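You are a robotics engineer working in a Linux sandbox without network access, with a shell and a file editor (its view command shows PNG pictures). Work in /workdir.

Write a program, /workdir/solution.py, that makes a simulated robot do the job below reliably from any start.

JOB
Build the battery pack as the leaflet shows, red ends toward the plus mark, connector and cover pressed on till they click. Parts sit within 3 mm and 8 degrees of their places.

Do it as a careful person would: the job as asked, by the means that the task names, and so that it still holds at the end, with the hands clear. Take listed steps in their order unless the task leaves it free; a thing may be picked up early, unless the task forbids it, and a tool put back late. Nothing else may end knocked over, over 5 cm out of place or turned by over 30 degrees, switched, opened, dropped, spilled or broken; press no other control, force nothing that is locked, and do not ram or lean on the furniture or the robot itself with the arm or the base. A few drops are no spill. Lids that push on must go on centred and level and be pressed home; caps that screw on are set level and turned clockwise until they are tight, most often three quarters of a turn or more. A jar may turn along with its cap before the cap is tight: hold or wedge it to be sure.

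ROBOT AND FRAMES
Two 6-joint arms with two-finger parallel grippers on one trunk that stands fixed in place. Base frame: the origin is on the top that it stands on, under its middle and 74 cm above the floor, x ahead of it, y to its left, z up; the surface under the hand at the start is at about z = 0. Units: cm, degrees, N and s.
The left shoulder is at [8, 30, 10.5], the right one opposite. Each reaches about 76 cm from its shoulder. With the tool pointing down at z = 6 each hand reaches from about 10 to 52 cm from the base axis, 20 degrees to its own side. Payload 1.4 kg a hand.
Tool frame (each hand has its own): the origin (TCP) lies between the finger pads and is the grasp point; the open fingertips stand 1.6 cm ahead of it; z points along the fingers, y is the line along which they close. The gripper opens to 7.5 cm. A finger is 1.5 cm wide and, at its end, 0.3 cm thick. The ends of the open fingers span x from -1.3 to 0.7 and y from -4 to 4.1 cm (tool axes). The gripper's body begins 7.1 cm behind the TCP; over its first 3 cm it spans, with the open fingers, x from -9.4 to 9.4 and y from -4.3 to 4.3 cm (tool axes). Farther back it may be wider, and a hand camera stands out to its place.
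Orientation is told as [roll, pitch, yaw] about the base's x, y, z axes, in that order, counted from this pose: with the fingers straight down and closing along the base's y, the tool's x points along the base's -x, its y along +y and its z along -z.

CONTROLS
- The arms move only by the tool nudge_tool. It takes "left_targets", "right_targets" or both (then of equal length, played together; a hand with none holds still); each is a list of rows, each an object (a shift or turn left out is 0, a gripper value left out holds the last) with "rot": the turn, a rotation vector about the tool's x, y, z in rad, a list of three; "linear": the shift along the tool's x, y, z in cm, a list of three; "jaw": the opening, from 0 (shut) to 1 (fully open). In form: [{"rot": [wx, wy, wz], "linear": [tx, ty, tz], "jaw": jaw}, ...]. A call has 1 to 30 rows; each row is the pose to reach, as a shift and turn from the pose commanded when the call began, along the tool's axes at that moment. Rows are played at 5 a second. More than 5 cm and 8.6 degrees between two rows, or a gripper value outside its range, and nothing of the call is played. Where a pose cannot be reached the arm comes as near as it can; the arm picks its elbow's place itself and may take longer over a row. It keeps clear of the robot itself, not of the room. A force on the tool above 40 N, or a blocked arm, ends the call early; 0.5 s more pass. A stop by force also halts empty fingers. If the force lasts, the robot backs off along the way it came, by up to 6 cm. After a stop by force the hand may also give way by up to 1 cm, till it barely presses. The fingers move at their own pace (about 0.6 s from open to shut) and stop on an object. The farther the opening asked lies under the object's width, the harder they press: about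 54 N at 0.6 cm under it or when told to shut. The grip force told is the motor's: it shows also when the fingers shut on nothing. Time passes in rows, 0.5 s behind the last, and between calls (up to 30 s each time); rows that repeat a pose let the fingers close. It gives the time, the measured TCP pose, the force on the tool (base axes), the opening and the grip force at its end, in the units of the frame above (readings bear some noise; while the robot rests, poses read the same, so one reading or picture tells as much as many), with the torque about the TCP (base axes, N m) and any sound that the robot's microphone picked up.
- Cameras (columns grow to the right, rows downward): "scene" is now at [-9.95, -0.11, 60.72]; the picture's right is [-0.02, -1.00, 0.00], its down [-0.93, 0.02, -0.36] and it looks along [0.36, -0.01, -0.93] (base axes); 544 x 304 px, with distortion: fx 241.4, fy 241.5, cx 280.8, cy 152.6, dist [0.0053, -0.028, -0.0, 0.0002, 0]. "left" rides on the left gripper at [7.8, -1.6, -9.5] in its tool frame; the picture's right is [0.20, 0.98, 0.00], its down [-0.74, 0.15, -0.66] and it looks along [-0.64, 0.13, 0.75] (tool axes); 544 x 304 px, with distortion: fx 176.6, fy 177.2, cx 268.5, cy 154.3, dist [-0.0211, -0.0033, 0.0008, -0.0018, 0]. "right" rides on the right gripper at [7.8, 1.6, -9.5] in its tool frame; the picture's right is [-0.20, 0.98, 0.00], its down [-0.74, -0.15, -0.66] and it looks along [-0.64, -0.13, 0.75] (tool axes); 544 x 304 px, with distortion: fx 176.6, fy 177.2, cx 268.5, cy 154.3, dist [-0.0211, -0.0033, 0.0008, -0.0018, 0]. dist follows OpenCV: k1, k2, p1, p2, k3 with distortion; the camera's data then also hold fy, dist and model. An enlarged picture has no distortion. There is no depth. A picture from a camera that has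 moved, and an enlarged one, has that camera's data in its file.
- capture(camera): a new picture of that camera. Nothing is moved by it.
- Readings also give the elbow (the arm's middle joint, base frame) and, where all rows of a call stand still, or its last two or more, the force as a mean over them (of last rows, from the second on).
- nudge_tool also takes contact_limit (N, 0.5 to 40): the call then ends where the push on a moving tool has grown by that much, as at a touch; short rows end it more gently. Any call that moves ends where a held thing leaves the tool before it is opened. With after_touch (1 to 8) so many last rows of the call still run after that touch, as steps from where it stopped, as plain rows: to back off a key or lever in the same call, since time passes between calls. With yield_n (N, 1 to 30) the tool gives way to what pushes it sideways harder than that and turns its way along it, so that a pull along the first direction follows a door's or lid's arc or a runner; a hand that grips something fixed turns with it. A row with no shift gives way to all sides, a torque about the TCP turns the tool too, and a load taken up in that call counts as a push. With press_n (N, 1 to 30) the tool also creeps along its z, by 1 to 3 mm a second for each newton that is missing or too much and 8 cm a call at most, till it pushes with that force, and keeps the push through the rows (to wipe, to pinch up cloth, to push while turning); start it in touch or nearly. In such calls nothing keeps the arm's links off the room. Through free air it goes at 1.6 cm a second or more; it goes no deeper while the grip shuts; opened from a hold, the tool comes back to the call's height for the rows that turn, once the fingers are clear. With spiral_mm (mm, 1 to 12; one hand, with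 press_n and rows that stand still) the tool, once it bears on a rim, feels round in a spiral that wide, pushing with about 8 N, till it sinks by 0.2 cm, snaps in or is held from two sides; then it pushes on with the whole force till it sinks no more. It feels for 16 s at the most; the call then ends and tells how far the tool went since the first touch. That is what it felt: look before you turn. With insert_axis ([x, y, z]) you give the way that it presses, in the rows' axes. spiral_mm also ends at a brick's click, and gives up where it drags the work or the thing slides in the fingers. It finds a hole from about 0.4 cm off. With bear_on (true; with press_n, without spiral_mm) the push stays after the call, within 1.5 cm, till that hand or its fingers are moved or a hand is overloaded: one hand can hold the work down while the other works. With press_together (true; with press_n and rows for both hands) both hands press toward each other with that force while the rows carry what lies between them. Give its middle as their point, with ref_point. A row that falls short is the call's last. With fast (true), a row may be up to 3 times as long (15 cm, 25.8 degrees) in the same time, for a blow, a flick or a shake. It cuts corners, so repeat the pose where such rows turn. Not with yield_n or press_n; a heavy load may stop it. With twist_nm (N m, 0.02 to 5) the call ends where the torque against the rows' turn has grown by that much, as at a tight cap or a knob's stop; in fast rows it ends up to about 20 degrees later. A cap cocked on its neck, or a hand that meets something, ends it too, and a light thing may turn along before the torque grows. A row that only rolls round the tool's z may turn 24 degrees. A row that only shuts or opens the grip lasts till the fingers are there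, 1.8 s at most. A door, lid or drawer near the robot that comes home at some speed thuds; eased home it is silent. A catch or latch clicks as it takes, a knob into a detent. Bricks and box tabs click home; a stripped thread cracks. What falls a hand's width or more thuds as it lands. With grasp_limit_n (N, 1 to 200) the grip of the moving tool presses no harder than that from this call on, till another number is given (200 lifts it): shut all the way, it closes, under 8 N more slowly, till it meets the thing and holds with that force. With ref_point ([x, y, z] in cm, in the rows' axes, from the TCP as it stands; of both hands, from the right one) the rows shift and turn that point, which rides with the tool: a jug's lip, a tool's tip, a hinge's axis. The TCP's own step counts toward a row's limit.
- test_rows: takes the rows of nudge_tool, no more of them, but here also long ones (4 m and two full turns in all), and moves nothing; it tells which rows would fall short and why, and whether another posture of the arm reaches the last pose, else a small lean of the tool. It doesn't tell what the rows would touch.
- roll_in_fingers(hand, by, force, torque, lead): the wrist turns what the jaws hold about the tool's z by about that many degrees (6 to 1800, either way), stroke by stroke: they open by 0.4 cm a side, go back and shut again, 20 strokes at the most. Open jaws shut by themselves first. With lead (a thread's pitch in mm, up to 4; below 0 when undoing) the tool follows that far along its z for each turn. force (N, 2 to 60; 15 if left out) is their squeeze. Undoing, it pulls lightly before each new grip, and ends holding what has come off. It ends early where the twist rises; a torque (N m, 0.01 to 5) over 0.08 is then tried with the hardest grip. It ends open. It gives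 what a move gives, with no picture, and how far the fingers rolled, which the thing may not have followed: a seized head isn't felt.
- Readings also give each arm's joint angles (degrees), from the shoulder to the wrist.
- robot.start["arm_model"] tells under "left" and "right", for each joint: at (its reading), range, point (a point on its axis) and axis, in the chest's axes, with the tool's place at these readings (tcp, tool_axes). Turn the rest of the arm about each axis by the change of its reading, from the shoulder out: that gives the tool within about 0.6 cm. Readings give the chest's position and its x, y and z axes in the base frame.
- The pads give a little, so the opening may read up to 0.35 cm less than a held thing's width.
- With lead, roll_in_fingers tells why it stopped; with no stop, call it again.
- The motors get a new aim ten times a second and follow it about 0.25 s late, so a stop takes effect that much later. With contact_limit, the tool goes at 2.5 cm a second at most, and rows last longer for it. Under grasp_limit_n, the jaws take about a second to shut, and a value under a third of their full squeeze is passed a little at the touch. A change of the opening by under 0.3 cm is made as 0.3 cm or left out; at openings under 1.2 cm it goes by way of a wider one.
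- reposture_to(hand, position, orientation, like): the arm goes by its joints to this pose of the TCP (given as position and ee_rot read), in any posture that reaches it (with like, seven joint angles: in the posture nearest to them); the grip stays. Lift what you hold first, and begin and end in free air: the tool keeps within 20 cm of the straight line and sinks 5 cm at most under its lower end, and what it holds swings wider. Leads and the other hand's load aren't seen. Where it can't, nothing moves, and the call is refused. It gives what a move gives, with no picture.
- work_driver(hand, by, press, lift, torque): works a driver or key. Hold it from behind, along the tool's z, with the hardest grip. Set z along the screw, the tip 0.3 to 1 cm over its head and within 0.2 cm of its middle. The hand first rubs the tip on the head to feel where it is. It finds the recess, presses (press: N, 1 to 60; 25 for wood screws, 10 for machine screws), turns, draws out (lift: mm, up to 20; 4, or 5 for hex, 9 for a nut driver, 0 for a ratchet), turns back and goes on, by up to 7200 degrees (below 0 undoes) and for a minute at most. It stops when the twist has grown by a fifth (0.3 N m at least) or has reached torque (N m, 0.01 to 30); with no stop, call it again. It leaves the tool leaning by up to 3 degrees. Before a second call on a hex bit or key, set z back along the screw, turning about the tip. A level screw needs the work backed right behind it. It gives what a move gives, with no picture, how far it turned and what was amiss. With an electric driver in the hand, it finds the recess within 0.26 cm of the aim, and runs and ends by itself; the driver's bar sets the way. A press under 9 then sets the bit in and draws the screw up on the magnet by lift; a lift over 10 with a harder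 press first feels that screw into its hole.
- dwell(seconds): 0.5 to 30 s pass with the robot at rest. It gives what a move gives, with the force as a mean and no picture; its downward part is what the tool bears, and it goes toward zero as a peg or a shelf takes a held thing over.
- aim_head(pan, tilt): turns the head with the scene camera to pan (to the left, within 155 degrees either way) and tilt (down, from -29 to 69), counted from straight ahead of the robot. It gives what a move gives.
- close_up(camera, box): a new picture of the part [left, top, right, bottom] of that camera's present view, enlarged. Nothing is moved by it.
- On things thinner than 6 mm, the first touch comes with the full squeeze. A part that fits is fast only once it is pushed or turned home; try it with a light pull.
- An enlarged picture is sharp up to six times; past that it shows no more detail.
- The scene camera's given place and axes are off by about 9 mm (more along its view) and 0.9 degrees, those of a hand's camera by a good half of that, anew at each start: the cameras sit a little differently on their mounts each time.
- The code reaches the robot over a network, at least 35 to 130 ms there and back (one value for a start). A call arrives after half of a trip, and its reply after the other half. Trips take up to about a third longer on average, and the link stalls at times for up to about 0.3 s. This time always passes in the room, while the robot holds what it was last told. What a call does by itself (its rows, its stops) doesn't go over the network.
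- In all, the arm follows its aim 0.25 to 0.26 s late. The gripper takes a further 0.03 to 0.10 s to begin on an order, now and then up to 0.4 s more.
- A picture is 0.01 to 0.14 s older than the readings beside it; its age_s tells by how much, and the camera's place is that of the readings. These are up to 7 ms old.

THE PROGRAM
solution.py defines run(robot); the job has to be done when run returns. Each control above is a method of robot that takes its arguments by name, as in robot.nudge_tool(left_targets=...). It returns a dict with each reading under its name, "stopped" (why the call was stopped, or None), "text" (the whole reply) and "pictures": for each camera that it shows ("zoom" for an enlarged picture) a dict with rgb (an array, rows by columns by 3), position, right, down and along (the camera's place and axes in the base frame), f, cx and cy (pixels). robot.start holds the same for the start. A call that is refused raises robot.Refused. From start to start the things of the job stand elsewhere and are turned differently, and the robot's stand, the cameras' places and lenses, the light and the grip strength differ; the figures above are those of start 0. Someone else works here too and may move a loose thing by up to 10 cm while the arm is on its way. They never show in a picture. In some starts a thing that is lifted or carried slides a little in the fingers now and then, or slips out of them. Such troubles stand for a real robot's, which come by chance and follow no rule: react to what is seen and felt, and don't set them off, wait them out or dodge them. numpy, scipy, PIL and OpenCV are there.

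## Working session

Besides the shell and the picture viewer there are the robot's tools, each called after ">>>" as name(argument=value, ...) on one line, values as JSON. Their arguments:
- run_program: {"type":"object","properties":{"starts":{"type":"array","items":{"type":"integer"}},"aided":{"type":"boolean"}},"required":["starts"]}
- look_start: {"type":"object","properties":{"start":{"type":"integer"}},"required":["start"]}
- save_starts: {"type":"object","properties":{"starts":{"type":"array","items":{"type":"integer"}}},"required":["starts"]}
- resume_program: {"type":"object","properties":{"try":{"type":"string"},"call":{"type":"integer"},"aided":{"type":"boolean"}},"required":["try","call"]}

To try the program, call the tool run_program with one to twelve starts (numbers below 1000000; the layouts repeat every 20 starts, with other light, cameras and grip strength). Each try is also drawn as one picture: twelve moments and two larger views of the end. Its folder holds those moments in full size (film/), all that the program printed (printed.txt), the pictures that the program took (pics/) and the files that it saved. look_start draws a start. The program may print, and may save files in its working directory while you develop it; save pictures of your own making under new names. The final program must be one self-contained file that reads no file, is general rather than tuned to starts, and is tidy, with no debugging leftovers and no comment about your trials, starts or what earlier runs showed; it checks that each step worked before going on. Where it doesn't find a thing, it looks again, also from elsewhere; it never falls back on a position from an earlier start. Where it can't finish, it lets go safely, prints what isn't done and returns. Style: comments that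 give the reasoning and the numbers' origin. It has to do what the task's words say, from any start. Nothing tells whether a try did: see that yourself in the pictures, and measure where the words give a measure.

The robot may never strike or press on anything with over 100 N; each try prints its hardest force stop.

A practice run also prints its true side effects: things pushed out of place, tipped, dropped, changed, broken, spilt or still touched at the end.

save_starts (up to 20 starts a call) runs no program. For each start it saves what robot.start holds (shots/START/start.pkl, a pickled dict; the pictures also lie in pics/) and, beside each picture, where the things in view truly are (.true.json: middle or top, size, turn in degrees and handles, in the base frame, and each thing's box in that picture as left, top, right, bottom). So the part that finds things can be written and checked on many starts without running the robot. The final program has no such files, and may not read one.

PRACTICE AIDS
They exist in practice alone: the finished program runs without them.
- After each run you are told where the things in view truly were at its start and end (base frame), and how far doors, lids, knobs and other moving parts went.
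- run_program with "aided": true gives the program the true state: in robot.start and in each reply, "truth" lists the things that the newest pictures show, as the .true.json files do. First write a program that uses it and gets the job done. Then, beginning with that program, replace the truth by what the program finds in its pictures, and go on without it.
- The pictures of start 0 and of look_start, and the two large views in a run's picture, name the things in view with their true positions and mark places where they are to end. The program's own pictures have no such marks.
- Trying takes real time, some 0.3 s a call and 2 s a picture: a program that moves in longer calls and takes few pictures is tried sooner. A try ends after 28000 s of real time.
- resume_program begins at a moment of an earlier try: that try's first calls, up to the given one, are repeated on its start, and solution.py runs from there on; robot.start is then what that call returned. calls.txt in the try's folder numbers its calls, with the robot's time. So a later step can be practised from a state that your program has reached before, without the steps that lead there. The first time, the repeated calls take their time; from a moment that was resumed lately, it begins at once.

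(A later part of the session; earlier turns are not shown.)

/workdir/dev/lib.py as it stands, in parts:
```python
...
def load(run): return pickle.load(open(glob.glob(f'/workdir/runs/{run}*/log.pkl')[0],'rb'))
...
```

```bash
cd /workdir && cat dev/hooks.py dev/calls.py mk.sh res.sh dev/lib.py dev/ov.py; ls runs; cat runs/019_start11/notes.txt | head -150
```

```text
# ======== dev hooks
import pickle, sys, time, traceback
np.set_printoptions(precision=2, suppress=True, linewidth=200)
_LOG=open('notes.txt','w'); _FITS=[]; _N=[0]; _T0=time.time(); _CALLS=[]
def note(*a): print('[%d]'%_N[0],*a,file=_LOG,flush=True)
def _name(shape):
    for k in (BOARD,CELL,CONNECTOR,COVER,*PLATES.values()):
        if k.shape is shape: return k.name
    return 'jig' if shape is JIG else 'fingers'
def _tag(shape): return _name(shape) if _name(shape)!='fingers' else shape.solids
_call=Rig.call
def _c(self,name,**k):
    r=_call(self,name,**k); _N[0]+=1
    _CALLS.append((name,k,{a:b for a,b in r.items() if a!='pictures'}))
    if name not in('close_up','test_rows'):
        odd=[l for l in r['text'].split('\n') if not re.match(r'(clock|left_|right_|chest|head pan|(left|right) joints allow)',l)]
        if odd: note('   !',name,' | '.join(odd)[:420])
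    return r
Rig.call=_c
_init=Fit.__init__; _VIEWS={}
def _i(self,shape,guess,views,others,spread,*a,**k):
    _init(self,shape,guess,views,others,spread,*a,**k)
    v=views[0]
    if not hasattr(v,'n'):
        v.n=_N[0]; cv2.imwrite('v%03d.png'%v.n,np.clip(v.image[...,::-1]*160,0,255).astype(np.uint8))
    _FITS.append(dict(n=v.n,f=v.f,c=v.centre,view=v.pose.copy(),shape=_tag(shape),guess=guess,pose=self.pose,spread=spread,a=a,k=k,q=self.quality,
        others=[(_tag(s),p) for s,p in others],by=sys._getframe(1).f_code.co_name))
    if self.spread[0]!=.05: note('   fit%d %s %s q%.2f n%d'%(len(_FITS)-1,_FITS[-1]['by'],_name(shape),self.quality,self.count),self.step)
Fit.__init__=_i
def _wrap(cls,name,after=None):
    f=getattr(cls,name)
    def g(self,*a,**k):
        if not after: note(name,*[getattr(x,'side',None) or x.kind.name for x in a if isinstance(x,(Arm,Part))],'t=%d'%(time.time()-_T0))
        r=f(self,*a,**k)
        if after: after(self,r,*a)
        return r
    setattr(cls,name,g)
for _n in('meet_jig','pick','place','park'): _wrap(Job,_n)
_wrap(Job,'survey',lambda s,r,*a:note('survey base',s.rig.base[:3,3],len(s.pads),len(s.leaflets),[(p.kind.name,*p.pose[:2,3].round(1).tolist()) for p in s.loose]))
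_wrap(Job,'plan',lambda s,r,*a:note('plan',r[0].side,r[1].kind.name,r[1].pose[:3,3],'grasp',r[2][:3,3],r[2][:3,2],'seat',r[4][:3,3]))
_wrap(Arm,'set_gap',lambda s,r,g,*a:note('   gap',round(g,2),'->',s.gap,s.reading('grasp_force')))
_KINDS={k.name:k for k in (BOARD,CELL,CONNECTOR,COVER,*PLATES.values())}; _SEATS=[s for st in STEPS for s in st]; _STATES={}; _RESUME=None
_ARM=('commanded','mount','calibrated','stiffness','evidence','last_joints','last_rest')
_plan=Job.plan
def _p(self,*a,**k):
    if not any(a.load for a in self.rig.arms):
        import copy
        _STATES[_N[0]]=copy.deepcopy(dict(arms=[{k:getattr(a,k) for k in _ARM} for a in self.rig.arms],base=self.rig.base,readings={k:v for k,v in self.rig.readings.items() if k!='pictures'},
          loose=[(p.kind.name,p.pose) for p in self.loose],built=[(p.kind.name,p.pose) for p in self.built],open=[_SEATS.index(s) for s in self.open],
          pads=[(s.solids[0].corners,p) for s,p in self.pads],leaflets=[(s.solids[0].corners,p) for s,p in self.leaflets],busy=self.busy and self.busy.side))
    return _plan(self,*a,**k)
Job.plan=_p
_jinit=Job.__init__
def _ji(self,robot):
    if not _RESUME:
        _STATES['start']=robot.start;return _jinit(self,robot)
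    S=pickle.load(open('/workdir/runs/%s/states.pkl'%_RESUME[0],'rb'));s=S[_RESUME[1]];_STATES['start']=S['start'];_N[0]=_RESUME[1];_CALLS.extend([('x',{},{})]*_N[0])
    class R:
        start=S['start']
        def __getattr__(_,n): return getattr(robot,n)
    _jinit(self,R());r=self.rig;r.readings.update(s['readings']);r.base=s['base']
    for a,d in zip(r.arms,s['arms']): a.__dict__.update(d)
    self.loose,self.built=([Part(_KINDS[n],p) for n,p in s[k]] for k in('loose','built'));self.open=[_SEATS[i] for i in s['open']]
    self.pads=[(Shape([Solid(c,PINK)]),p) for c,p in s['pads']];self.leaflets=[(Shape([Solid(c,WHITE)]),p) for c,p in s['leaflets']]
    self.busy={a.side:a for a in r.arms}.get(s['busy'])
Job.__init__=_ji
_run=run
def run(robot):
    try: _run(robot)
    except Exception as e:
        note(traceback.format_exc()); print(repr(e))
    finally:
        note('end t=%d'%(time.time()-_T0)); pickle.dump(_CALLS,open('calls.pkl','wb')); pickle.dump(_STATES,open('states.pkl','wb')); pickle.dump([{**d,'shape':d['shape'] if isinstance(d['shape'],str) else [(s.corners,s.colour,s.radius) for s in d['shape']],'others':[(s if isinstance(s,str) else [(x.corners,x.colour,x.radius) for x in s],p) for s,p in d['others']]} for d in _FITS],open('fits.pkl','wb'))
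import sys,pickle,glob,numpy as np
np.set_printoptions(precision=2,suppress=True,linewidth=200)
C=pickle.load(open(sorted(glob.glob('/workdir/runs/%s*'%sys.argv[1]))[-1]+'/calls.pkl','rb'))
for i in range(int(sys.argv[2]),int(sys.argv[3])+1):
    n,k,r=C[i-1]
    if n!='nudge_tool': continue
    h=[s for s in('left','right') if s+'_targets' in k][0];T=k[h+'_targets']
    print(i,len(T),np.array(T[-1]['linear']),np.degrees(T[-1]['rot']),'->',r[h+'_position'],r[h+'_ee_rot'],'F',r[h+'_wrist_force'],'g',r[h+'_finger_gap'],r[h+'_joint angles'] if len(sys.argv)>4 else '','STOP' if r['stopped'] else '')
#!/bin/bash
cd /workdir; if [ "$1" = final ]; then cat dev/src/*.py > solution.py; else cat dev/src/*.py dev/hooks.py $1 > solution.py; fi; python3 -m py_compile solution.py
#!/bin/bash
cd /workdir; d=$(basename $(ls -d runs/$1* | tail -1)); echo "_RESUME=('$d',$2)" > /tmp/res.py; [ -n "$3" ] && cat $3 >> /tmp/res.py; ./mk.sh /tmp/res.py; echo $d
import glob,os,sys,pickle,time,json
for _f in sorted(glob.glob('/workdir/dev/src/*.py')): exec(compile(open(_f).read(),_f,'exec'))
from PIL import Image
np.set_printoptions(precision=3,suppress=True,linewidth=170)
def load(run): return pickle.load(open(glob.glob(f'/workdir/runs/{run}*/log.pkl')[0],'rb'))
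def bytag(log,tag,name='close_up'): return [list(e[2]['pictures'].values())[0] for e in log if e[0]==name and e[1]['tag']==tag]
def draw(view,items,others=(),s=2,g=.65,sp=2.5):
    im=np.clip(view.image/max(1.,np.percentile(view.image,99.5)),0,1)**g
    im=cv2.resize((im*255).astype(np.uint8),None,fx=s,fy=s,interpolation=cv2.INTER_CUBIC)
    cols=[(255,255,0),(255,0,255),(0,255,0),(255,0,0)]
    for i,(sh,po) in enumerate(items):
        pts=outline(sh,po,view,[o for o in list(others)+list(items) if o[1] is not po],sp)[0]
        for u in np.round((view.project(pts)+.5)*s-.5).astype(int):
            if 0<=u[0]<im.shape[1] and 0<=u[1]<im.shape[0]: im[u[1],u[0]]=cols[i%4]
    return im
def sheet(ims,cols,out='/tmp/o.png'):
    h=max(i.shape[0] for i in ims);w=max(i.shape[1] for i in ims);rows=(len(ims)+cols-1)//cols
    W=np.zeros((h*rows,w*cols,3),np.uint8)
    for k,i in enumerate(ims): W[k//cols*h:k//cols*h+i.shape[0],k%cols*w:k%cols*w+i.shape[1]]=i
    Image.fromarray(W).save(out)
def tool(r,h='right'): return frame(r[h+'_position'],Rotation.from_euler('xyz',r[h+'_ee_rot'],degrees=True).as_matrix()@np.diag([-1,1,-1]))
def state_before(log,pic):
    "last readings before a picture"
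    last={}
    for e in log:
        last={**last,**e[2]}
        if any(p is pic for p in e[2].get('pictures',{}).values()): return last
def face(view,pose,o,a,b,ra,rb,s=60,grid=1.):
    A,B=np.meshgrid(np.arange(ra[0],ra[1],1/s),np.arange(rb[1],rb[0],-1/s))
    uv=view.project(carry(pose,np.array(o)+A[...,None]*a+B[...,None]*b))
    im=(np.clip(view.sample(uv,.3)/1.3,0,1)**.7*255).astype(np.uint8).copy()
    for g in np.arange(np.ceil(ra[0]/grid)*grid,ra[1],grid):
        u=int(round((g-ra[0])*s));im[::5,min(u,im.shape[1]-1)]=(255,0,255);cv2.putText(im,'%g'%round(g,2),(u+2,12),0,.4,(255,0,0),1)
    for g in np.arange(np.ceil(rb[0]/grid)*grid,rb[1],grid):
        u=int(round((rb[1]-g)*s));im[min(u,im.shape[0]-1),::5]=(255,0,255);cv2.putText(im,'%g'%round(g,2),(2,u-2),0,.4,(255,0,0),1)
    return im
CASE={0:(28.6,0),1:(38.6,0),2:(38.6,5),3:(38.6,0),4:(38.6,0),5:(38.6,5),6:(38.6,5),7:(38.6,-10),8:(38.6,-10),9:(38.6,0),10:(33.6,-5),11:(33.6,0),12:(33.6,0),13:(38.6,5),14:(33.6,-5),15:(38.6,0),16:(38.6,0),17:(38.6,0),18:(38.6,10),19:(33.6,-5)}
def survey(i):
    log=pickle.load(open('/workdir/runs/%s_start%d/log.pkl'%('011' if i<10 else '012',i),'rb'))
    whole=bytag(log,'full')[0];v=View(stitched(bytag(log,'tile'),whole),table_colour(whole),camera_pose(whole))
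    return v,log
def show(im,g=.8,top=1.35): return (np.clip(im/top,0,1)**g*255).astype(np.uint8)
_S={}
def sv(i):
    if not _S: _S.update(pickle.load(open('/workdir/dev/surveys.pkl','rb')))
    im,f,c,P,tr=_S[i];return View(dict(rgb=im.astype(np.float32),f=f,cx=c[0],cy=c[1]),1.,P),list({(t['name'],round(t['centre'][1])):t for t in tr}.values())
def note(*a): print(*a)
def rundir(r): return sorted(glob.glob('/workdir/runs/%s*'%r))[-1]
def getshape(s):
    if isinstance(s,str): return JIG if s=='jig' else [k for k in (BOARD,CELL,CONNECTOR,COVER,*PLATES.values()) if k.name==s][0].shape
    return Shape([Solid(c,col,radius=r,plain=True) for c,col,r in s])
def getfit(r,i):
    d=dict(pickle.load(open(rundir(r)+'/fits.pkl','rb'))[i])
    d['v']=View(dict(rgb=cv2.imread(rundir(r)+'/v%03d.png'%d['n'])[...,::-1].astype(np.float32),f=d['f'],cx=d['c'][0],cy=d['c'][1]),160.,d['view'])
    d['shape']=getshape(d['shape']);d['others']=[(getshape(s),p) for s,p in d['others']];return d
def overlay(r,i,size=(640,400),pad=25,whole=False):
    d=getfit(r,i);v=d['v'];u=v.project(carry(d['pose'],d['shape'].box))
    lo=np.clip(u.min(0)-pad,0,v.size-40);hi=np.clip(u.max(0)+pad,lo+40,v.size)
    if whole: lo,hi=np.zeros(2),v.size
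    s=float(min(np.array(size)/(hi-lo)));s=min(s,4)
    im=draw(v,[(d['shape'],d['pose'])],d['others'],s=s,sp=4/s)[int(lo[1]*s):int(hi[1]*s),int(lo[0]*s):int(hi[0]*s)].copy()
    cv2.putText(im,'%d q%.2f'%(i,d['q']),(2,12),0,.45,(255,0,0),1);return im
def plot(series,title,w=420,h=280,grid=None):
    im=np.full((h,w,3),255,np.uint8);lo=min(np.min(s) for s in series);hi=max(np.max(s) for s in series)+1e-6
    Yp=lambda v:(h-8-(np.asarray(v)-lo)/(hi-lo)*(h-26)).astype(int)
    if grid:
        for g in np.arange(np.ceil(lo/grid)*grid,hi,grid): im[Yp(g),::3]=170
    for s,c in zip(series,[(0,0,255),(255,0,0),(0,150,0)]):
        p=np.c_[np.linspace(4,w-4,len(s)).astype(int),Yp(s)];cv2.polylines(im,[p.astype(np.int32)],False,c,1,cv2.LINE_AA)
        for q in p: cv2.circle(im,tuple(q.tolist()),1,c,-1)
    cv2.putText(im,'%s %.2f..%.2f'%(title,lo,hi),(3,12),0,.45,(0,0,0),1);return im
exec(open('/workdir/dev/lib.py').read())
a=sys.argv[2:];n=len(a);cols=1 if n==1 else 2 if n<=4 else 3
sheet([overlay(sys.argv[1],int(x.rstrip('w')),(1260//cols,min(700,800//((n+cols-1)//cols))),whole=x.endswith('w')) for x in a],cols)
002_start1
003_start2
004_start7
005_start7
006_start7
007_start7
008_start7
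009_start7
010_start0
011_start0
011_start1
011_start2
011_start3
011_start4
011_start5
011_start6
011_start7
011_start8
011_start9
012_start10
012_start11
012_start12
012_start13
012_start14
012_start15
012_start16
012_start17
012_start18
012_start19
013_start11
014_start11
015_start11
016_start11
017_start11
018_start11
019_start11
[66] plan left blue plate [-12.28 -16.84   1.4 ] grasp [0.07 0.   1.88] [ 0.14  0.   -0.99] seat [-0.36 10.65  1.88]
[66] pick left blue plate t=48
[69]    fit0 sight_part blue plate q0.76 n112 [ 0.14 -0.   -0.13 -0.06  0.24  2.06]
[71]       trim 1 [-0.06 -0.04 -0.14  0.27  0.14  0.06]
[73]    fit1 sight_part blue plate q0.41 n147 [ 0.15  0.07  0.16  0.01 -0.06  0.45]
[80]       trim 6 [ 0.02  0.13 -0.35  0.48  0.19  0.04]
[81]    gap 0 -> 0.26 60.0
[82]    fit2 sight_load blue plate q0.46 n54 [-0.01  0.02  0.    0.01  0.    0.41]
[83] place left blue plate t=60
[86]    fit3 sight_jig jig q0.69 n1080 [ 0.12  0.13 -0.12  0.13  0.74 -0.14]
[86]    fit5 sight_load blue plate q0.35 n46 [ 0.04 -0.    0.14  0.    0.1  -0.  ]
[86]    miss [0.17 0.02 1.95]
[88]       trim 2 [ 0.04 -0.    0.03  0.12 -0.01  0.04]
[89]    fit6 sight_jig jig q0.68 n1044 [-0.07 -0.   -0.04  0.08 -0.01 -0.08]
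[89]    fit8 sight_load blue plate q0.47 n45 [ 0.05 -0.    0.12  0.    0.39 -0.  ]
[89]    miss [0.03 0.01 0.01]
[90]    ! nudge_tool the left tool went since the first touch: [0.02, -0.07, 0.02]
[90] left [ 0.03 -0.26  0.03  0.26  1.12  0.3 ]
[91]    fit9 sight_jig jig q0.67 n1021 [-0.01 -0.2  -0.11  0.04 -0.37 -0.14]
[91]    fit11 sight_load blue plate q0.71 n41 [ 0.07 -0.    0.12  0.   -1.32 -0.  ]
[91] left [-0.06 -0.06  0.25  0.21  2.82  0.44]
[92]    gap 0.99 -> 0.96 0.9
[95]    fit12 sight_jig jig q0.72 n1071 [-0.01 -0.22  0.12 -0.43  0.23 -0.17]
[95]    fit14 place blue plate q0.62 n71 [-0.02  0.1  -0.41 -0.01 -4.86  0.95]
[95] seated blue plate [ 0.02 -0.1  -0.41  0.01  4.86  0.95]
[95] plan left white plate [-12.36  -6.39   1.4 ] grasp [-0.3   0.    1.78] [ 0.  0. -1.] seat [-0.36  3.55  1.88]
[95] pick left white plate t=83
[97]    fit15 sight_part white plate q0.63 n121 [-0.24 -0.27  0.55 -0.02  0.74  0.76]
[105]       trim 6 [ 0.01 -0.01  1.72 -0.15  0.21  0.06]
[107]    fit16 sight_part white plate q0.61 n94 [ 0.03  0.16 -0.18 -0.    0.01  0.02]
[114]       trim 6 [-0.08  0.17  0.98  0.56  0.3  -0.11]
[115]    gap 0 -> 0.3 59.8
[116]    fit17 sight_load white plate q0.55 n66 [ 0.02 -0.02  0.   -0.    0.   -0.9 ]
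[117] place left white plate t=96
[119]    fit18 sight_jig jig q0.66 n1786 [ 0.07  0.18 -0.02  0.25  0.23  0.05]
[119]    fit20 sight_load white plate q0.92 n60 [ 0.03 -0.    0.04 -0.01 -1.47  0.02]
[119]    miss [0.28 0.79 0.43]
[126]       trim 6 [-0.31  0.73  0.46  1.72  1.26  0.06]
[127]    fit21 sight_jig jig q0.68 n1657 [ 0.05 -0.01 -0.05  0.05  0.07  0.11]
[127]    fit23 sight_load white plate q0.90 n60 [ 0.03 -0.    0.04 -0.01 -1.38  0.02]
[127]    miss [0.3  0.78 0.48]
[134]       trim 6 [-0.24  0.72  0.44  1.96  1.02  0.07]
[135]    fit24 sight_jig jig q0.68 n1662 [-0.03 -0.01 -0.03  0.02 -0.04 -0.1 ]
[135]    fit26 sight_load white plate q0.92 n60 [ 0.03 -0.    0.04 -0.01 -1.52  0.02]
[135]    miss [0.3  0.77 0.47]
[142]       trim 6 [-0.23  0.74  0.36  2.09  1.1   0.08]
[143]    fit27 sight_jig jig q0.68 n1659 [-0.02 -0.01  0.04  0.09  0.11 -0.05]
[143]    fit29 sight_load white plate q0.92 n60 [ 0.03 -0.    0.04 -0.01 -1.38  0.02]
[143]    miss [0.3  0.77 0.48]
[150]       trim 6 [-0.27  0.69  0.4   2.17  1.03  0.03]
[151]    fit30 sight_jig jig q0.68 n1664 [-0.06 -0.01  0.   -0.06  0.16 -0.09]
[151]    fit32 sight_load white plate q0.92 n60 [ 0.03 -0.    0.03 -0.01 -1.37  0.02]
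[151]    miss [0.3  0.77 0.48]
[158]       trim 6 [-0.27  0.7   0.39  2.22  1.29  0.04]
[159]    fit33 sight_jig jig q0.68 n1660 [0.01 0.   0.   0.03 0.05 0.01]
[159]    fit35 sight_load white plate q0.92 n60 [ 0.03 -0.    0.04 -0.01 -1.39  0.02]
[159]    miss [0.3  0.76 0.48]
[166]       trim 6 [-0.27  0.73  0.4   2.15  1.26  0.05]
[167]    ! nudge_tool the left tool went since the first touch: [0.02, 0.0, -0.01]
[167] left [ 0.29 -0.77  0.83 -2.15 -0.36 -0.38]
[168]    fit36 sight_jig jig q0.67 n1791 [ 0.   -0.04 -0.07  0.02  0.1   0.01]
[168]    fit38 sight_load white plate q0.92 n60 [ 0.03 -0.    0.04 -0.01 -1.48  0.02]
[168] left [ 0.31 -0.74  0.96 -2.18 -1.89 -0.34]
[169]    gap 0.99 -> 1.0 0.2
[172]    fit39 sight_jig jig q0.62 n1655 [ 0.02 -0.11  0.08 -0.21  0.26 -0.07]
[172]    fit41 place white plate q0.17 n101 [ -0.01  -0.02   0.44   0.   -12.4   -0.02]
[172] seated white plate [ -0.01  -0.02   0.44   0.   -12.4   -0.02]
[172] plan right white plate [-12.46 -22.01   1.4 ] grasp [-0.3   0.    1.78] [ 0.  0. -1.] seat [-0.36 -3.55  1.88]
[172] pick right white plate t=150
[172] park t=150
[175]    fit42 sight_part white plate q0.56 n124 [ 0.14 -0.18  0.47 -0.01 -0.31  2.39]
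[183]       trim 6 [-0.07 -0.05  0.77  1.84 -0.32  0.08]
[185]    fit43 sight_part white plate q0.39 n147 [ 0.34  0.09  0.38 -0.01  0.06  0.75]
[192]       trim 6 [ 0.02  0.02  0.81  1.99 -0.54  0.12]
[193]    gap 0 -> 0.26 59.9
[194]    fit44 sight_load white plate q0.49 n70 [ 0.04 -0.19 -0.   -0.01  0.    0.08]
[195] place right white plate t=165
[197]    fit45 sight_jig jig q0.64 n1565 [ 0.04  0.28 -0.03  0.33  0.81  0.27]
[197]    fit47 sight_load white plate q0.62 n56 [ 0.24  0.    0.02 -0.   -0.01 -0.01]
[197]    miss [0.35 2.81 0.88]
[204]       trim 6 [ 0.28  2.52 -0.72  5.68 -1.43 -0.12]
[205]    fit48 sight_jig jig q0.66 n1576 [-0.03  0.04 -0.11  0.02  0.06  0.08]
[205]    fit50 sight_load white plate q0.61 n57 [ 0.22 -0.   -0.05  0.   -1.19 -0.01]
[205]    miss [0.32 2.82 0.83]
[212]       trim 6 [ 0.25  2.53 -0.81  6.04 -1.32 -0.08]
[213]    fit51 sight_jig jig q0.64 n1600 [-0.    0.01  0.    0.    0.1  -0.06]
[213]    fit53 sight_load white plate q0.62 n56 [ 0.22 -0.   -0.   -0.    1.25 -0.01]
[213]    miss [0.3  2.81 0.81]
[220]       trim 6 [ 0.25  2.53 -0.8   6.05 -1.24 -0.15]
[221]    fit54 sight_jig jig q0.66 n1580 [-0.   -0.01 -0.01  0.   -0.02  0.01]
[221]    fit56 sight_load white plate q0.64 n56 [ 0.22 -0.   -0.01  0.   -0.07 -0.01]
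[221]    miss [0.31 2.81 0.8 ]
[228]       trim 6 [ 0.27  2.52 -0.81  5.83 -1.24 -0.13]
[229]    fit57 sight_jig jig q0.65 n1580 [ 0.    0.01  0.02 -0.02  0.06  0.  ]
[229]    fit59 sight_load white plate q0.64 n56 [ 0.21 -0.   -0.    0.    0.62 -0.01]
[229]    miss [0.32 2.8  0.79]
[236]       trim 6 [ 0.29  2.51 -0.81  5.8  -1.2  -0.12]
[237]    fit60 sight_jig jig q0.65 n1581 [-0.02  0.02  0.01  0.04 -0.04  0.04]
[237]    fit62 sight_load white plate q0.64 n56 [ 0.21 -0.    0.    0.    0.55 -0.01]
[237]    miss [0.32 2.8  0.77]
[244]       trim 6 [ 0.27  2.53 -0.79  5.96 -1.29 -0.09]
[245]    ! nudge_tool the right tool went since the first touch: [0.11, -0.06, 0.03]
[245] left [-0.09 -2.74  2.06  1.87  0.38 -0.94]
[246]    fit63 sight_jig jig q0.64 n1597 [ 0.08 -0.11 -0.05 -0.55 -0.01  0.05]
[246]    fit65 sight_load white plate q0.53 n53 [-0.06 -0.   -0.1   0.   -5.69  0.  ]
[246] left [-0.09 -2.61  2.06  2.49  6.09 -0.88]
[247]    gap 0.99 -> 0.93 0.0
[250]    fit66 sight_jig jig q0.62 n1794 [-0.04  0.08  0.07  0.23  0.33  0.03]
[250]    fit68 place white plate q0.33 n36 [-0.03  0.08  0.01  0.    0.37 -0.46]
[250] seated white plate [ 0.03 -0.08  0.01 -0.   -0.37 -0.46]
[250] plan right red plate [-12.34 -11.63   1.4 ] grasp [-0.3   0.    1.78] [ 0.  0. -1.] seat [ -0.36 -10.65   1.88]
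[250] pick right red plate t=216
[252]    fit69 sight_part red plate q0.43 n98 [ 0.05 -0.05 -0.27 -0.01  0.19 -1.49]
[260]       trim 6 [-0.19  0.63  0.44  2.69  0.44 -0.39]
[262]    fit70 sight_part red plate q0.38 n71 [-0.1   0.24 -0.03 -0.   -0.   -1.19]
[269]       trim 6 [-0.21  0.73 -0.63  1.76  0.63 -0.75]
[270]    gap 0 -> 0.0 44.5
[271]    gap 1.69 -> 1.7 0.1
[271] Traceback (most recent call last):
  File "solution.py", line 1451, in run
    try: _run(robot)
         ~~~~^^^^^^^
  File "solution.py", line 1380, in run
    Job(robot).build()
    ~~~~~~~~~~~~~~~~^^
  File "solution.py", line 1374, in build
    self.pick(arm, part, grasp)
    ~~~~~~~~~^^^^^^^^^^^^^^^^^^
  File "solution.py", line 1416, in g
    r=f(self,*a,**k)
  File "solution.py", line 1310, in pick
    raise Trouble(f"the fingers didn't close on the {kind.name}")
<run_path>.Trouble: the fingers didn't close on the red plate

[271] end t=231
```

```bash
cd /workdir && python3 dev/calls.py 019 67 130 j; python3 - <<'E'
import pickle,glob
C=pickle.load(open('/workdir/runs/019_start11/calls.pkl','rb'))
print(C[89][2]['text']); print(C[89][1]); print(C[89][2].keys())
E
```

```text
67 30 [-0.16  0.29  1.91] [ -6.1   -4.81 161.46] -> [21.17, -9.82, 8.45] [7.1, 4.2, -132.9] F [1.7, -2.4, 1.2] g 1.52 [76.9, 37.2, 0.0, 65.6, 73.6, 97.4, -56.5] 
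68 10 [-4.01  2.37  0.33] [-1.02  1.24 48.37] -> [20.23, -14.27, 8.07] [2.0, 9.7, 178.6] F [0.4, -1.0, 1.6] g 1.52 [80.7, 38.4, 0.0, 65.6, 72.3, 99.1, -101.1] 
70 8 [-0.16  4.18  0.04] [-0.22 -0.26  0.36] -> [19.92, -18.39, 8.05] [2.2, 9.7, 178.0] F [-0.4, 4.8, -1.0] g 1.52 [81.8, 51.2, 0.0, 43.5, 81.4, 99.1, -100.6] 
71 5 [-0.45 -0.01  2.79] [-0.  0. -0.] -> [19.94, -18.54, 5.16] [2.0, 9.6, 178.0] F [0.7, -2.7, 0.4] g 1.52 [81.8, 51.0, 0.0, 50.3, 75.0, 99.1, -100.6] 
72 3 [-0.18 -0.03  1.09] [ 0. -0.  0.] -> [20.05, -18.67, 4.32] [2.4, 9.7, 178.2] F [0.4, -7.1, 1.8] g 1.52 [81.7, 50.9, 0.0, 52.5, 72.5, 99.1, -100.6] 
74 2 [-0.04 -0.1   0.17] [ 0.5  -0.14 -0.19] -> [19.93, -18.52, 3.96] [1.7, 9.4, 178.1] F [-1.0, 7.3, -2.1] g 1.52 [81.8, 51.4, 0.0, 52.3, 73.0, 99.0, -100.5] 
75 2 [ 0.08  0.01 -0.06] [ 0.03  0.07 -0.25] -> [19.89, -18.57, 3.97] [1.5, 9.3, 178.4] F [0.8, 2.0, -0.7] g 1.52 [81.9, 52.0, 0.0, 51.2, 73.7, 98.9, -100.1] 
76 2 [ 0.11 -0.03 -0.05] [-0.15  0.14 -0.04] -> [19.94, -18.54, 3.98] [1.5, 9.4, 178.4] F [-0.2, 1.2, -0.5] g 1.52 [81.8, 52.0, 0.0, 51.2, 73.7, 98.9, -100.1] 
77 2 [ 0.07 -0.01 -0.05] [-0.15  0.07 -0.04] -> [19.99, -18.49, 3.86] [1.4, 9.3, 178.5] F [-0.9, -1.5, 0.9] g 1.52 [81.7, 51.9, 0.0, 51.6, 73.5, 98.9, -100.2] 
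78 2 [ 0.06  0.03 -0.14] [-0.23  0.14  0.03] -> [20.05, -18.3, 3.65] [1.4, 9.6, 178.5] F [-0.4, 7.1, -1.2] g 1.52 [81.7, 51.3, 0.0, 53.1, 72.6, 99.2, -100.2] 
79 2 [ 0.04  0.17 -0.29] [-0.23 -0.07  0.02] -> [20.01, -18.66, 4.42] [2.2, 9.7, 178.5] F [-0.9, 2.8, -1.4] g 1.52 [81.8, 51.3, 0.0, 51.4, 73.5, 99.2, -100.2] 
80 2 [-0.03 -0.1   0.24] [ 0.33 -0.14  0.02] -> [20.08, -18.57, 4.36] [2.0, 9.7, 178.6] F [-0.6, -1.7, 0.3] g 1.52 [81.7, 51.3, 0.0, 51.7, 73.4, 99.2, -100.2] 
81 2 [ 0.  0. -0.] [ 0. -0. -0.] -> [20.04, -18.53, 4.35] [1.9, 9.7, 178.5] F [-0.1, 1.7, -0.7] g 0.26 [81.8, 51.3, 0.0, 51.6, 73.6, 99.2, -100.2] 
83 4 [ 0.66  0.12 -3.92] [ 0. -0.  0.] -> [20.11, -18.47, 8.39] [2.0, 9.7, 178.5] F [-0.9, 6.7, -1.3] g 0.26 [81.7, 52.7, 0.0, 39.7, 83.8, 99.2, -100.3] 
84 30 [ 11.84 -29.06   1.8 ] [  24.02    1.05 -177.77] -> [33.0, 10.18, 7.27] [-0.5, 5.9, -2.7] F [-2.6, -0.1, 0.7] g 0.26 [31.1, 27.6, 0.0, 83.4, 74.0, 86.8, 28.3] 
85 1 [-0.  0. -0.] [-0. -0.  0.] -> [32.95, 10.18, 7.28] [-0.5, 6.0, -2.7] F [0.1, -0.1, 0.1] g 0.26 [31.2, 27.6, 0.0, 83.4, 74.1, 86.8, 28.3] 
87 4 [-0.36  0.17  2.09] [-0.13  0.73  0.12] -> [33.1, 10.28, 5.46] [-0.7, 6.1, -2.7] F [-1.9, 0.0, -0.2] g 0.26 [30.8, 28.5, 0.0, 86.2, 70.3, 86.5, 27.9] 
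88 2 [-0.07 -0.04  0.08] [ 0.13  0.34 -0.04] -> [33.14, 10.22, 5.31] [-1.0, 6.6, -2.7] F [-1.4, 0.2, 0.0] g 0.26 [30.6, 29.0, 0.0, 86.0, 70.4, 86.1, 27.8] 
90 2 [ 0. -0. -0.] [-0. -0.  0.] -> [33.19, 9.94, 3.95] [-0.6, 7.7, -2.4] F [2.8, -0.7, 11.3] g 0.26 [30.8, 31.2, 0.0, 86.1, 69.2, 85.8, 28.2] 
92 2 [-0. -0.  0.] [ 0. -0. -0.] -> [33.36, 9.94, 3.56] [-0.6, 7.1, -2.2] F [-1.1, 1.6, 10.5] g 0.96 [30.8, 31.1, 0.0, 86.9, 67.9, 86.1, 28.4] 
93 3 [ 0.33 -0.03 -2.42] [ 0. -0. -0.] -> [33.67, 9.64, 4.41] [-0.7, 6.5, -2.7] F [-2.3, 1.6, -0.4] g 0.96 [31.1, 31.1, 0.0, 84.8, 69.5, 86.3, 28.2] 
94 4 [-0.24 -4.   -0.26] [ 0.35 -0.68 -0.28] -> [33.88, 8.73, 4.07] [5.4, 7.7, -2.0] F [0.7, 7.5, -1.5] g 1.7 [33.8, 36.8, 0.0, 77.2, 75.5, 90.5, 31.5] 
96 11 [ 12.23 -17.9    1.12] [ 1.27 -8.62  0.86] -> [20.72, -11.85, 5.31] [-2.4, -2.4, -2.9] F [-0.6, 1.1, -0.1] g 1.66 [66.0, 41.9, 0.0, 63.3, 71.5, 91.1, 63.0] 
98 5 [ 0.02  3.84 -0.14] [-0.08  0.69 -0.91] -> [20.94, -8.08, 4.83] [-2.3, -1.6, -2.1] F [-2.4, 3.5, -1.0] g 1.66 [63.3, 33.8, 0.0, 77.9, 65.5, 90.3, 61.1] 
99 4 [0.28 0.33 1.95] [-0.11  0.48 -0.2 ] -> [20.81, -7.98, 3.29] [-2.7, -1.4, -1.9] F [-0.4, -0.7, 0.9] g 1.66 [63.3, 33.8, 0.0, 81.4, 61.6, 89.9, 61.3] 
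100 2 [ 0.16  0.19 -0.01] [-0.39  0.12 -0.05] -> [20.73, -7.93, 3.19] [-2.5, -1.3, -2.0] F [-0.6, 0.0, 1.0] g 1.66 [63.3, 33.9, 0.0, 81.6, 61.7, 89.9, 61.3] 
101 2 [ 0.1  0.1 -0. ] [-0.09 -0.   -0.12] -> [20.63, -7.8, 3.09] [-2.2, -1.3, -1.6] F [-0.1, -0.2, -0.5] g 1.66 [63.4, 33.9, 0.0, 81.9, 61.7, 90.1, 61.7] 
102 2 [ 0.03 -0.   -0.  ] [0.   0.01 0.17] -> [20.59, -7.82, 3.09] [-2.2, -1.3, -1.6] F [-0.1, -0.5, 1.2] g 1.66 [63.4, 33.9, 0.0, 81.9, 61.7, 90.1, 61.8] 
103 2 [-0.  0.  0.] [0.   0.01 0.17] -> [20.57, -7.76, 3.03] [-2.1, -1.2, -2.0] F [0.6, -1.0, 0.4] g 1.66 [63.5, 33.9, 0.0, 82.0, 61.7, 90.1, 61.4] 
104 2 [-0.02  0.    0.  ] [ 0.03 -0.   -0.11] -> [20.58, -7.7, 3.03] [-2.0, -1.1, -1.9] F [-0.5, 0.7, -0.1] g 1.66 [63.4, 33.9, 0.0, 82.0, 61.9, 90.1, 61.4] 
105 2 [-0.01 -0.    0.  ] [ 0.1  -0.   -0.04] -> [20.58, -7.71, 3.03] [-2.0, -1.2, -2.0] F [-0.6, 0.9, -0.4] g 1.66 [63.4, 33.9, 0.0, 82.0, 61.8, 90.1, 61.4] 
106 4 [0.01 0.04 1.22] [0. 0. 0.] -> [20.64, -7.75, 2.37] [-2.2, -1.3, -1.9] F [0.3, -0.5, 2.1] g 1.66 [63.3, 34.2, 0.0, 83.0, 60.3, 90.1, 61.4] 
108 3 [-0.55 -0.41  0.8 ] [ 0.44 -0.6   0.16] -> [20.75, -7.74, 2.34] [-2.3, -1.2, -2.0] F [0.4, 0.9, 5.4] g 1.66 [63.2, 34.2, 0.0, 83.1, 60.1, 90.0, 61.2] 
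109 2 [ 0.08  0.1  -0.61] [-0.11  0.21 -0.14] -> [20.74, -7.75, 2.36] [-2.0, -0.8, -2.1] F [-2.0, 1.5, 1.7] g 1.63 [63.1, 34.7, 0.0, 82.3, 60.8, 89.7, 61.0] 
110 2 [ 0.08  0.13 -0.01] [ 0.1  -0.07 -0.2 ] -> [20.75, -7.76, 2.37] [-2.2, -0.9, -2.0] F [-0.2, -1.1, 3.8] g 1.66 [63.1, 34.4, 0.0, 82.7, 60.5, 89.7, 61.1] 
111 2 [ 0.09  0.14 -0.01] [-0.04  0.   -0.13] -> [20.74, -7.74, 2.38] [-2.5, -1.1, -2.0] F [1.1, -1.8, 4.0] g 1.66 [63.1, 34.0, 0.0, 83.3, 59.9, 89.7, 61.1] 
112 2 [ 0.08  0.12 -0.01] [-0.25  0.14 -0.14] -> [20.72, -7.73, 2.37] [-2.8, -1.2, -1.9] F [-0.6, -0.4, 2.5] g 1.66 [63.1, 33.8, 0.0, 83.7, 59.5, 89.7, 61.2] 
113 2 [ 0.06  0.08 -0.  ] [-0.3   0.21 -0.01] -> [20.71, -7.73, 2.37] [-2.7, -1.2, -1.7] F [-1.4, 2.1, 1.8] g 1.66 [63.1, 33.8, 0.0, 83.7, 59.6, 89.7, 61.4] 
114 2 [ 0.06 -0.   -0.  ] [0.   0.09 0.07] -> [20.64, -7.76, 2.38] [-2.7, -1.2, -1.7] F [-0.2, 0.1, 2.8] g 1.66 [63.2, 33.8, 0.0, 83.7, 59.6, 89.7, 61.5] 
115 2 [0. 0. 0.] [-0.  0. -0.] -> [20.66, -7.63, 2.38] [-2.5, -1.2, -1.8] F [0.1, -1.3, 3.1] g 0.3 [63.2, 33.7, 0.0, 83.8, 59.8, 89.8, 61.4] 
117 4 [-0.02 -0.11 -4.16] [-0.  0. -0.] -> [20.54, -7.46, 5.56] [-1.7, -0.7, -1.6] F [0.3, -0.3, -0.4] g 0.3 [63.2, 32.7, 0.0, 78.1, 67.4, 89.8, 61.6] 
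118 8 [-12.41   9.93   1.64] [-0.18 -1.94  0.06] -> [33.18, 2.06, 3.85] [-1.7, -2.6, -1.5] F [-1.4, 0.6, -1.0] g 0.3 [41.8, 32.5, 0.0, 82.0, 62.4, 90.4, 40.3] 
120 4 [-0.02  0.24  2.01] [-0.29  0.11 -0.09] -> [33.27, 2.06, 3.73] [-2.4, -2.9, -1.5] F [4.1, -2.7, 10.1] g 0.3 [41.6, 32.0, 0.0, 83.1, 61.1, 90.1, 40.0] 
121 2 [ 0.24  0.52 -0.38] [-0.6   0.54 -0.22] -> [33.29, 2.16, 3.74] [-2.5, -3.1, -1.3] F [0.4, -1.2, 4.6] g 0.3 [41.5, 31.6, 0.0, 83.6, 60.7, 90.1, 40.1] 
122 2 [ 0.25  0.06 -0.25] [-0.    0.06 -0.1 ] -> [33.27, 2.14, 3.77] [-2.6, -3.3, -1.2] F [1.2, -1.7, 5.6] g 0.3 [41.5, 31.4, 0.0, 83.9, 60.5, 90.1, 40.2] 
123 2 [ 0.11 -0.   -0.  ] [-0.   -0.   -0.03] -> [33.24, 2.09, 3.78] [-2.8, -3.4, -1.2] F [1.5, -1.9, 5.0] g 0.3 [41.6, 31.2, 0.0, 84.2, 60.2, 90.1, 40.2] 
124 2 [0. 0. 0.] [-0.   -0.   -0.04] -> [33.24, 2.09, 3.78] [-2.8, -3.4, -1.2] F [1.0, -2.2, 4.3] g 0.3 [41.6, 31.2, 0.0, 84.2, 60.2, 90.1, 40.2] 
125 2 [0. 0. 0.] [-0.   -0.   -0.04] -> [33.24, 2.09, 3.78] [-2.8, -3.4, -1.2] F [1.7, -1.0, 4.4] g 0.3 [41.6, 31.2, 0.0, 84.2, 60.2, 90.1, 40.2] 
126 2 [0. 0. 0.] [-0.   -0.   -0.04] -> [33.24, 2.09, 3.78] [-2.8, -3.4, -1.2] F [2.4, -1.1, 5.5] g 0.3 [41.6, 31.2, 0.0, 84.2, 60.2, 90.1, 40.2] 
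128 3 [-0.64 -0.59  0.69] [ 0.55 -0.64  0.37] -> [33.26, 2.1, 3.74] [-2.5, -3.2, -1.3] F [-2.1, 1.4, 5.9] g 0.3 [41.6, 31.7, 0.0, 83.7, 60.6, 90.1, 40.2] 
129 2 [ 0.2   0.49 -0.32] [-0.59  0.61 -0.16] -> [33.29, 2.17, 3.73] [-2.6, -3.1, -1.2] F [0.7, -1.9, 6.5] g 0.3 [41.4, 31.6, 0.0, 83.7, 60.7, 90.1, 40.1] 
130 2 [ 0.21  0.09 -0.3 ] [-0.   -0.   -0.11] -> [33.21, 2.08, 3.75] [-2.9, -3.1, -1.2] F [4.1, -4.6, 4.9] g 0.3 [41.5, 31.3, 0.0, 84.0, 60.4, 89.8, 40.2] 
clock: 166.3
left_position: [33.19, 9.94, 3.95]
left_ee_rot: [-0.6, 7.7, -2.4]
left_wrist_force: [2.8, -0.7, 11.3]
left_mean force: [0.05, 1.02, 9.06]
left_wrist_torque: [0.07, -0.13, -0.02]
left_finger_gap: 0.26
left_grasp_force: 59.5
left_joint angles: [30.8, 31.2, 0.0, 86.1, 69.2, 85.8, 28.2]
left_elbow: [19.5, 21.98, 33.12]
right_position: [16.9, -52.06, 11.91]
right_ee_rot: [-1.9, -1.8, -64.5]
right_wrist_force: [-0.4, 0.3, 0.3]
right_mean force: [0.02, -0.05, -0.08]
right_wrist_torque: [0.0, 0.0, 0.0]
right_finger_gap: 1.78
right_grasp_force: 0.0
right_joint angles: [-62.7, 2.3, 0.0, 103.3, 72.6, 91.9, 1.8]
right_elbow: [7.4, -32.72, 36.89]
left joints allow a turn about the tool's z of: [150.0, -90.0]
the left tool went since the first touch: [0.02, -0.07, 0.02]
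chest position: [0.01, -0.0, 10.51]
chest axes: [[1.0, 0.0, 0.0001], [0.0, 1.0, 0.0], [-0.0001, 0.0, 1.0]]
head pan, tilt: [-0.1, 59.9]
{'left_targets': [{'linear': [0.0, -1.7763568394002505e-15, -1.7763568394002505e-15], 'rot': [-2.7551958167164053e-18, -6.219591046896217e-18, 5.5231522682250695e-18]}, {'linear': [0.0, -1.7763568394002505e-15, -1.7763568394002505e-15], 'rot': [-2.7551958167164053e-18, -6.219591046896217e-18, 5.5231522682250695e-18]}], 'press_n': 8, 'spiral_mm': 4.0, 'insert_axis': [-0.14319897290582115, 0.00343147312371681, 0.9896879706002897]}
dict_keys(['stopped', 'text', 'clock', 'left_position', 'left_ee_rot', 'left_wrist_force', 'left_mean force', 'left_wrist_torque', 'left_finger_gap', 'left_grasp_force', 'left_joint angles', 'left_elbow', 'right_position', 'right_ee_rot', 'right_wrist_force', 'right_mean force', 'right_wrist_torque', 'right_finger_gap', 'right_grasp_force', 'right_joint angles', 'right_elbow', "left joints allow a turn about the tool's z of", 'the left tool went since the first touch', 'chest position', 'chest axes', 'head pan, tilt', 'truth'])
```

```bash
cd /workdir && cat > solution.py <<'E'
import time, numpy as np
def run(robot):
    f=open('notes.txt','w')
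    def show(tag,r,t0=None):
        odd=[l for l in r['text'].split('\n') if not l.startswith(('left_','right_','chest','head','left joints','right joints'))]
        print(tag,r.get('left_position'),r.get('left_ee_rot'),r.get('left_wrist_force'),r.get('left_mean force'),r.get('left_finger_gap'),odd,'' if t0 is None else round(time.time()-t0,1),file=f,flush=True)
        return r
    z={'linear':[0,0,0]}
    show('start',robot.start)
    for i in range(3):
        t=time.time();show('relax',robot.nudge_tool(left_targets=[z]*5,press_n=1),t)
    show('open',robot.nudge_tool(left_targets=[{'jaw':.99/7.5}]*2))
    r=show('up',robot.nudge_tool(left_targets=[{'linear':[.14*k,0,-k]} for k in (1,2,3,4)]))
    show('test',robot.test_rows(left_targets=[z]))
    show('test',robot.test_rows(left_targets=[{'linear':[0,0,-100]}]))
    show('test',robot.test_rows(left_targets=[{'linear':[-100,0,0]}]))
    for d in ([0,0,0],[0,0,1],[0,3,1],[-10,10,3]):
        t=time.time();p=(np.array(r['left_position'])+d).tolist();print('aim',p,file=f)
        try: show('repost',robot.reposture_to(hand='left',position=p,orientation=r['left_ee_rot'],like=r['left_joint angles']),t)
        except robot.Refused as e: print('refused',e,file=f)
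        show('hold',robot.nudge_tool(left_targets=[z]*2))
E
```

```text
(no output)
```

>>> resume_program(try="runs/019_start11", call=90, aided=true)

```text
start 11: the program ran to its end; ended at 182 s after 16 calls; force stops 0; side effects: none; picture: runs/020_start11/film.png
truly, at the start (base frame, cm): battery cell middle [20.9, 22.5, 1.5], turned 90.0 degrees; battery cell middle [20.9, 17.9, 1.5], turned 90.0 degrees; battery cell middle [20.9, 13.3, 1.5], turned 90.0 degrees; battery cell middle [20.9, 8.7, 1.5], turned 90.0 degrees; battery cell middle [20.9, 4.1, 1.5], turned 90.0 degrees; battery cell middle [20.9, -0.5, 1.5], turned 90.0 degrees; blue contact plate middle [20.9, -16.9, 1.4], turned -90.0 degrees; white contact plate middle [20.9, -6.5, 1.4], turned -90.0 degrees; white contact plate middle [20.9, -22.1, 1.4], turned -90.0 degrees; red contact plate middle [20.9, -11.7, 1.4], turned -90.0 degrees; protection board middle [36.1, -25.2, 0.9], turned -128.0 degrees; battery connector middle [27.6, -33.5, 0.8], turned -140.0 degrees; battery cover middle [42.9, 9.9, 0.6], turned -93.0 degrees; lid hinge middle [33.9, 36.0, 1.4], turned 0.0 degrees; lid hinge middle [33.9, 41.0, 1.4], turned 0.0 degrees; coin cell middle [26.4, 33.0, 1.0], turned -90.0 degrees
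truly, at the end (base frame, cm): battery cell middle [20.9, 22.5, 1.5], turned 90.0 degrees; battery cell middle [20.9, 17.9, 1.5], turned 90.0 degrees; battery cell middle [20.9, 13.3, 1.5], turned 90.0 degrees; battery cell middle [20.9, 8.7, 1.5], turned 90.0 degrees; battery cell middle [20.9, 4.1, 1.5], turned 90.0 degrees; battery cell middle [20.9, -0.5, 1.5], turned 90.0 degrees; blue contact plate middle [33.0, 10.6, 2.1], turned 90.0 degrees; white contact plate middle [20.9, -6.5, 1.4], turned -90.0 degrees; white contact plate middle [20.9, -22.1, 1.4], turned -90.0 degrees; red contact plate middle [20.9, -11.7, 1.4], turned -90.0 degrees; protection board middle [35.7, -0.1, 2.1], turned -90.0 degrees; battery connector middle [27.6, -33.5, 0.8], turned -140.0 degrees; battery cover middle [42.9, 9.9, 0.6], turned -93.0 degrees; coin cell middle [26.4, 33.0, 1.0], turned -90.0 degrees; port board middle [26.4, 38.5, 1.3], turned -90.0 degrees; lid hinge middle [33.9, 36.0, 1.4], turned 0.0 degrees
```

```bash
cd /workdir && cat runs/020_start11/notes.txt
```

```text
start [33.2, 9.93, 3.94] [-0.6, 7.7, -2.4] [2.4, -0.2, 9.9] [0.11, 1.04, 9.09] 0.26 ['clock: 166.3', 'the left tool went since the first touch: [0.02, -0.07, 0.02]'] 
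relax [33.2, 9.95, 3.98] [-0.6, 7.7, -2.5] [-2.5, 1.8, 4.8] [-0.97, 1.98, 5.99] 0.26 ['clock: 168.0'] 1.1
relax [33.2, 9.94, 3.99] [-0.6, 7.7, -2.5] [-2.3, 3.4, 3.5] [-2.6, 2.79, 3.93] 0.26 ['clock: 169.6'] 0.9
relax [33.21, 9.94, 3.97] [-0.6, 7.7, -2.5] [-1.3, 2.2, 5.0] [-2.51, 2.77, 3.73] 0.26 ['clock: 171.2'] 1.0
open [33.32, 9.93, 3.61] [-0.3, 8.2, -2.5] [-0.9, 1.5, 2.5] [-2.58, 2.07, 2.68] 0.96 ['clock: 172.4'] 
up [33.83, 9.54, 6.5] [-0.7, 7.3, -2.6] [-0.1, 0.4, -0.6] None 0.96 ['clock: 173.8'] 
test None None None None None ['every row is in reach'] 
test None None None None None ['left hand would fall short: row 1 (row 1: joint 4 at its end (1 is at the shoulder); short by 94.7 cm and 0.0 degrees; no clear posture reaches the last pose from here)'] 
test None None None None None ['left hand would fall short: row 1 (row 1: joint 4 at its end (1 is at the shoulder); short by 91.7 cm and 0.0 degrees; no clear posture reaches the last pose from here)'] 
aim [33.83, 9.54, 6.5]
repost [33.85, 9.55, 6.46] [-0.7, 7.3, -2.6] [0.8, -0.1, 0.6] None 0.96 ['clock: 175.0'] 0.4
hold [33.84, 9.55, 6.46] [-0.7, 7.3, -2.6] [-1.1, 0.5, 0.5] [0.01, 0.31, 0.13] 0.96 ['clock: 176.0'] 
aim [33.83, 9.54, 7.5]
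repost [33.8, 9.62, 7.21] [-0.5, 7.6, -2.6] [-0.5, 0.4, -1.4] None 0.96 ['clock: 176.9'] 0.6
hold [33.8, 9.62, 7.21] [-0.5, 7.6, -2.6] [0.1, 0.3, -0.5] [-0.49, 0.01, -0.56] 0.96 ['clock: 177.9'] 
aim [33.83, 12.54, 7.5]
repost [33.83, 12.47, 7.42] [-0.6, 7.7, -2.5] [3.3, -1.4, 0.6] None 0.96 ['clock: 178.8'] 0.4
hold [33.83, 12.48, 7.41] [-0.6, 7.7, -2.5] [0.1, -0.7, 0.1] [1.54, -0.6, 0.53] 0.96 ['clock: 179.8'] 
aim [23.83, 19.54, 9.5]
repost [23.7, 19.5, 9.49] [-0.6, 7.8, -2.5] [2.1, -2.1, 1.3] None 0.96 ['clock: 180.9'] 0.4
hold [23.66, 19.51, 9.5] [-0.6, 7.9, -2.5] [1.8, -1.0, -0.7] [0.93, -1.01, 0.19] 0.96 ['clock: 182.0'] 
```

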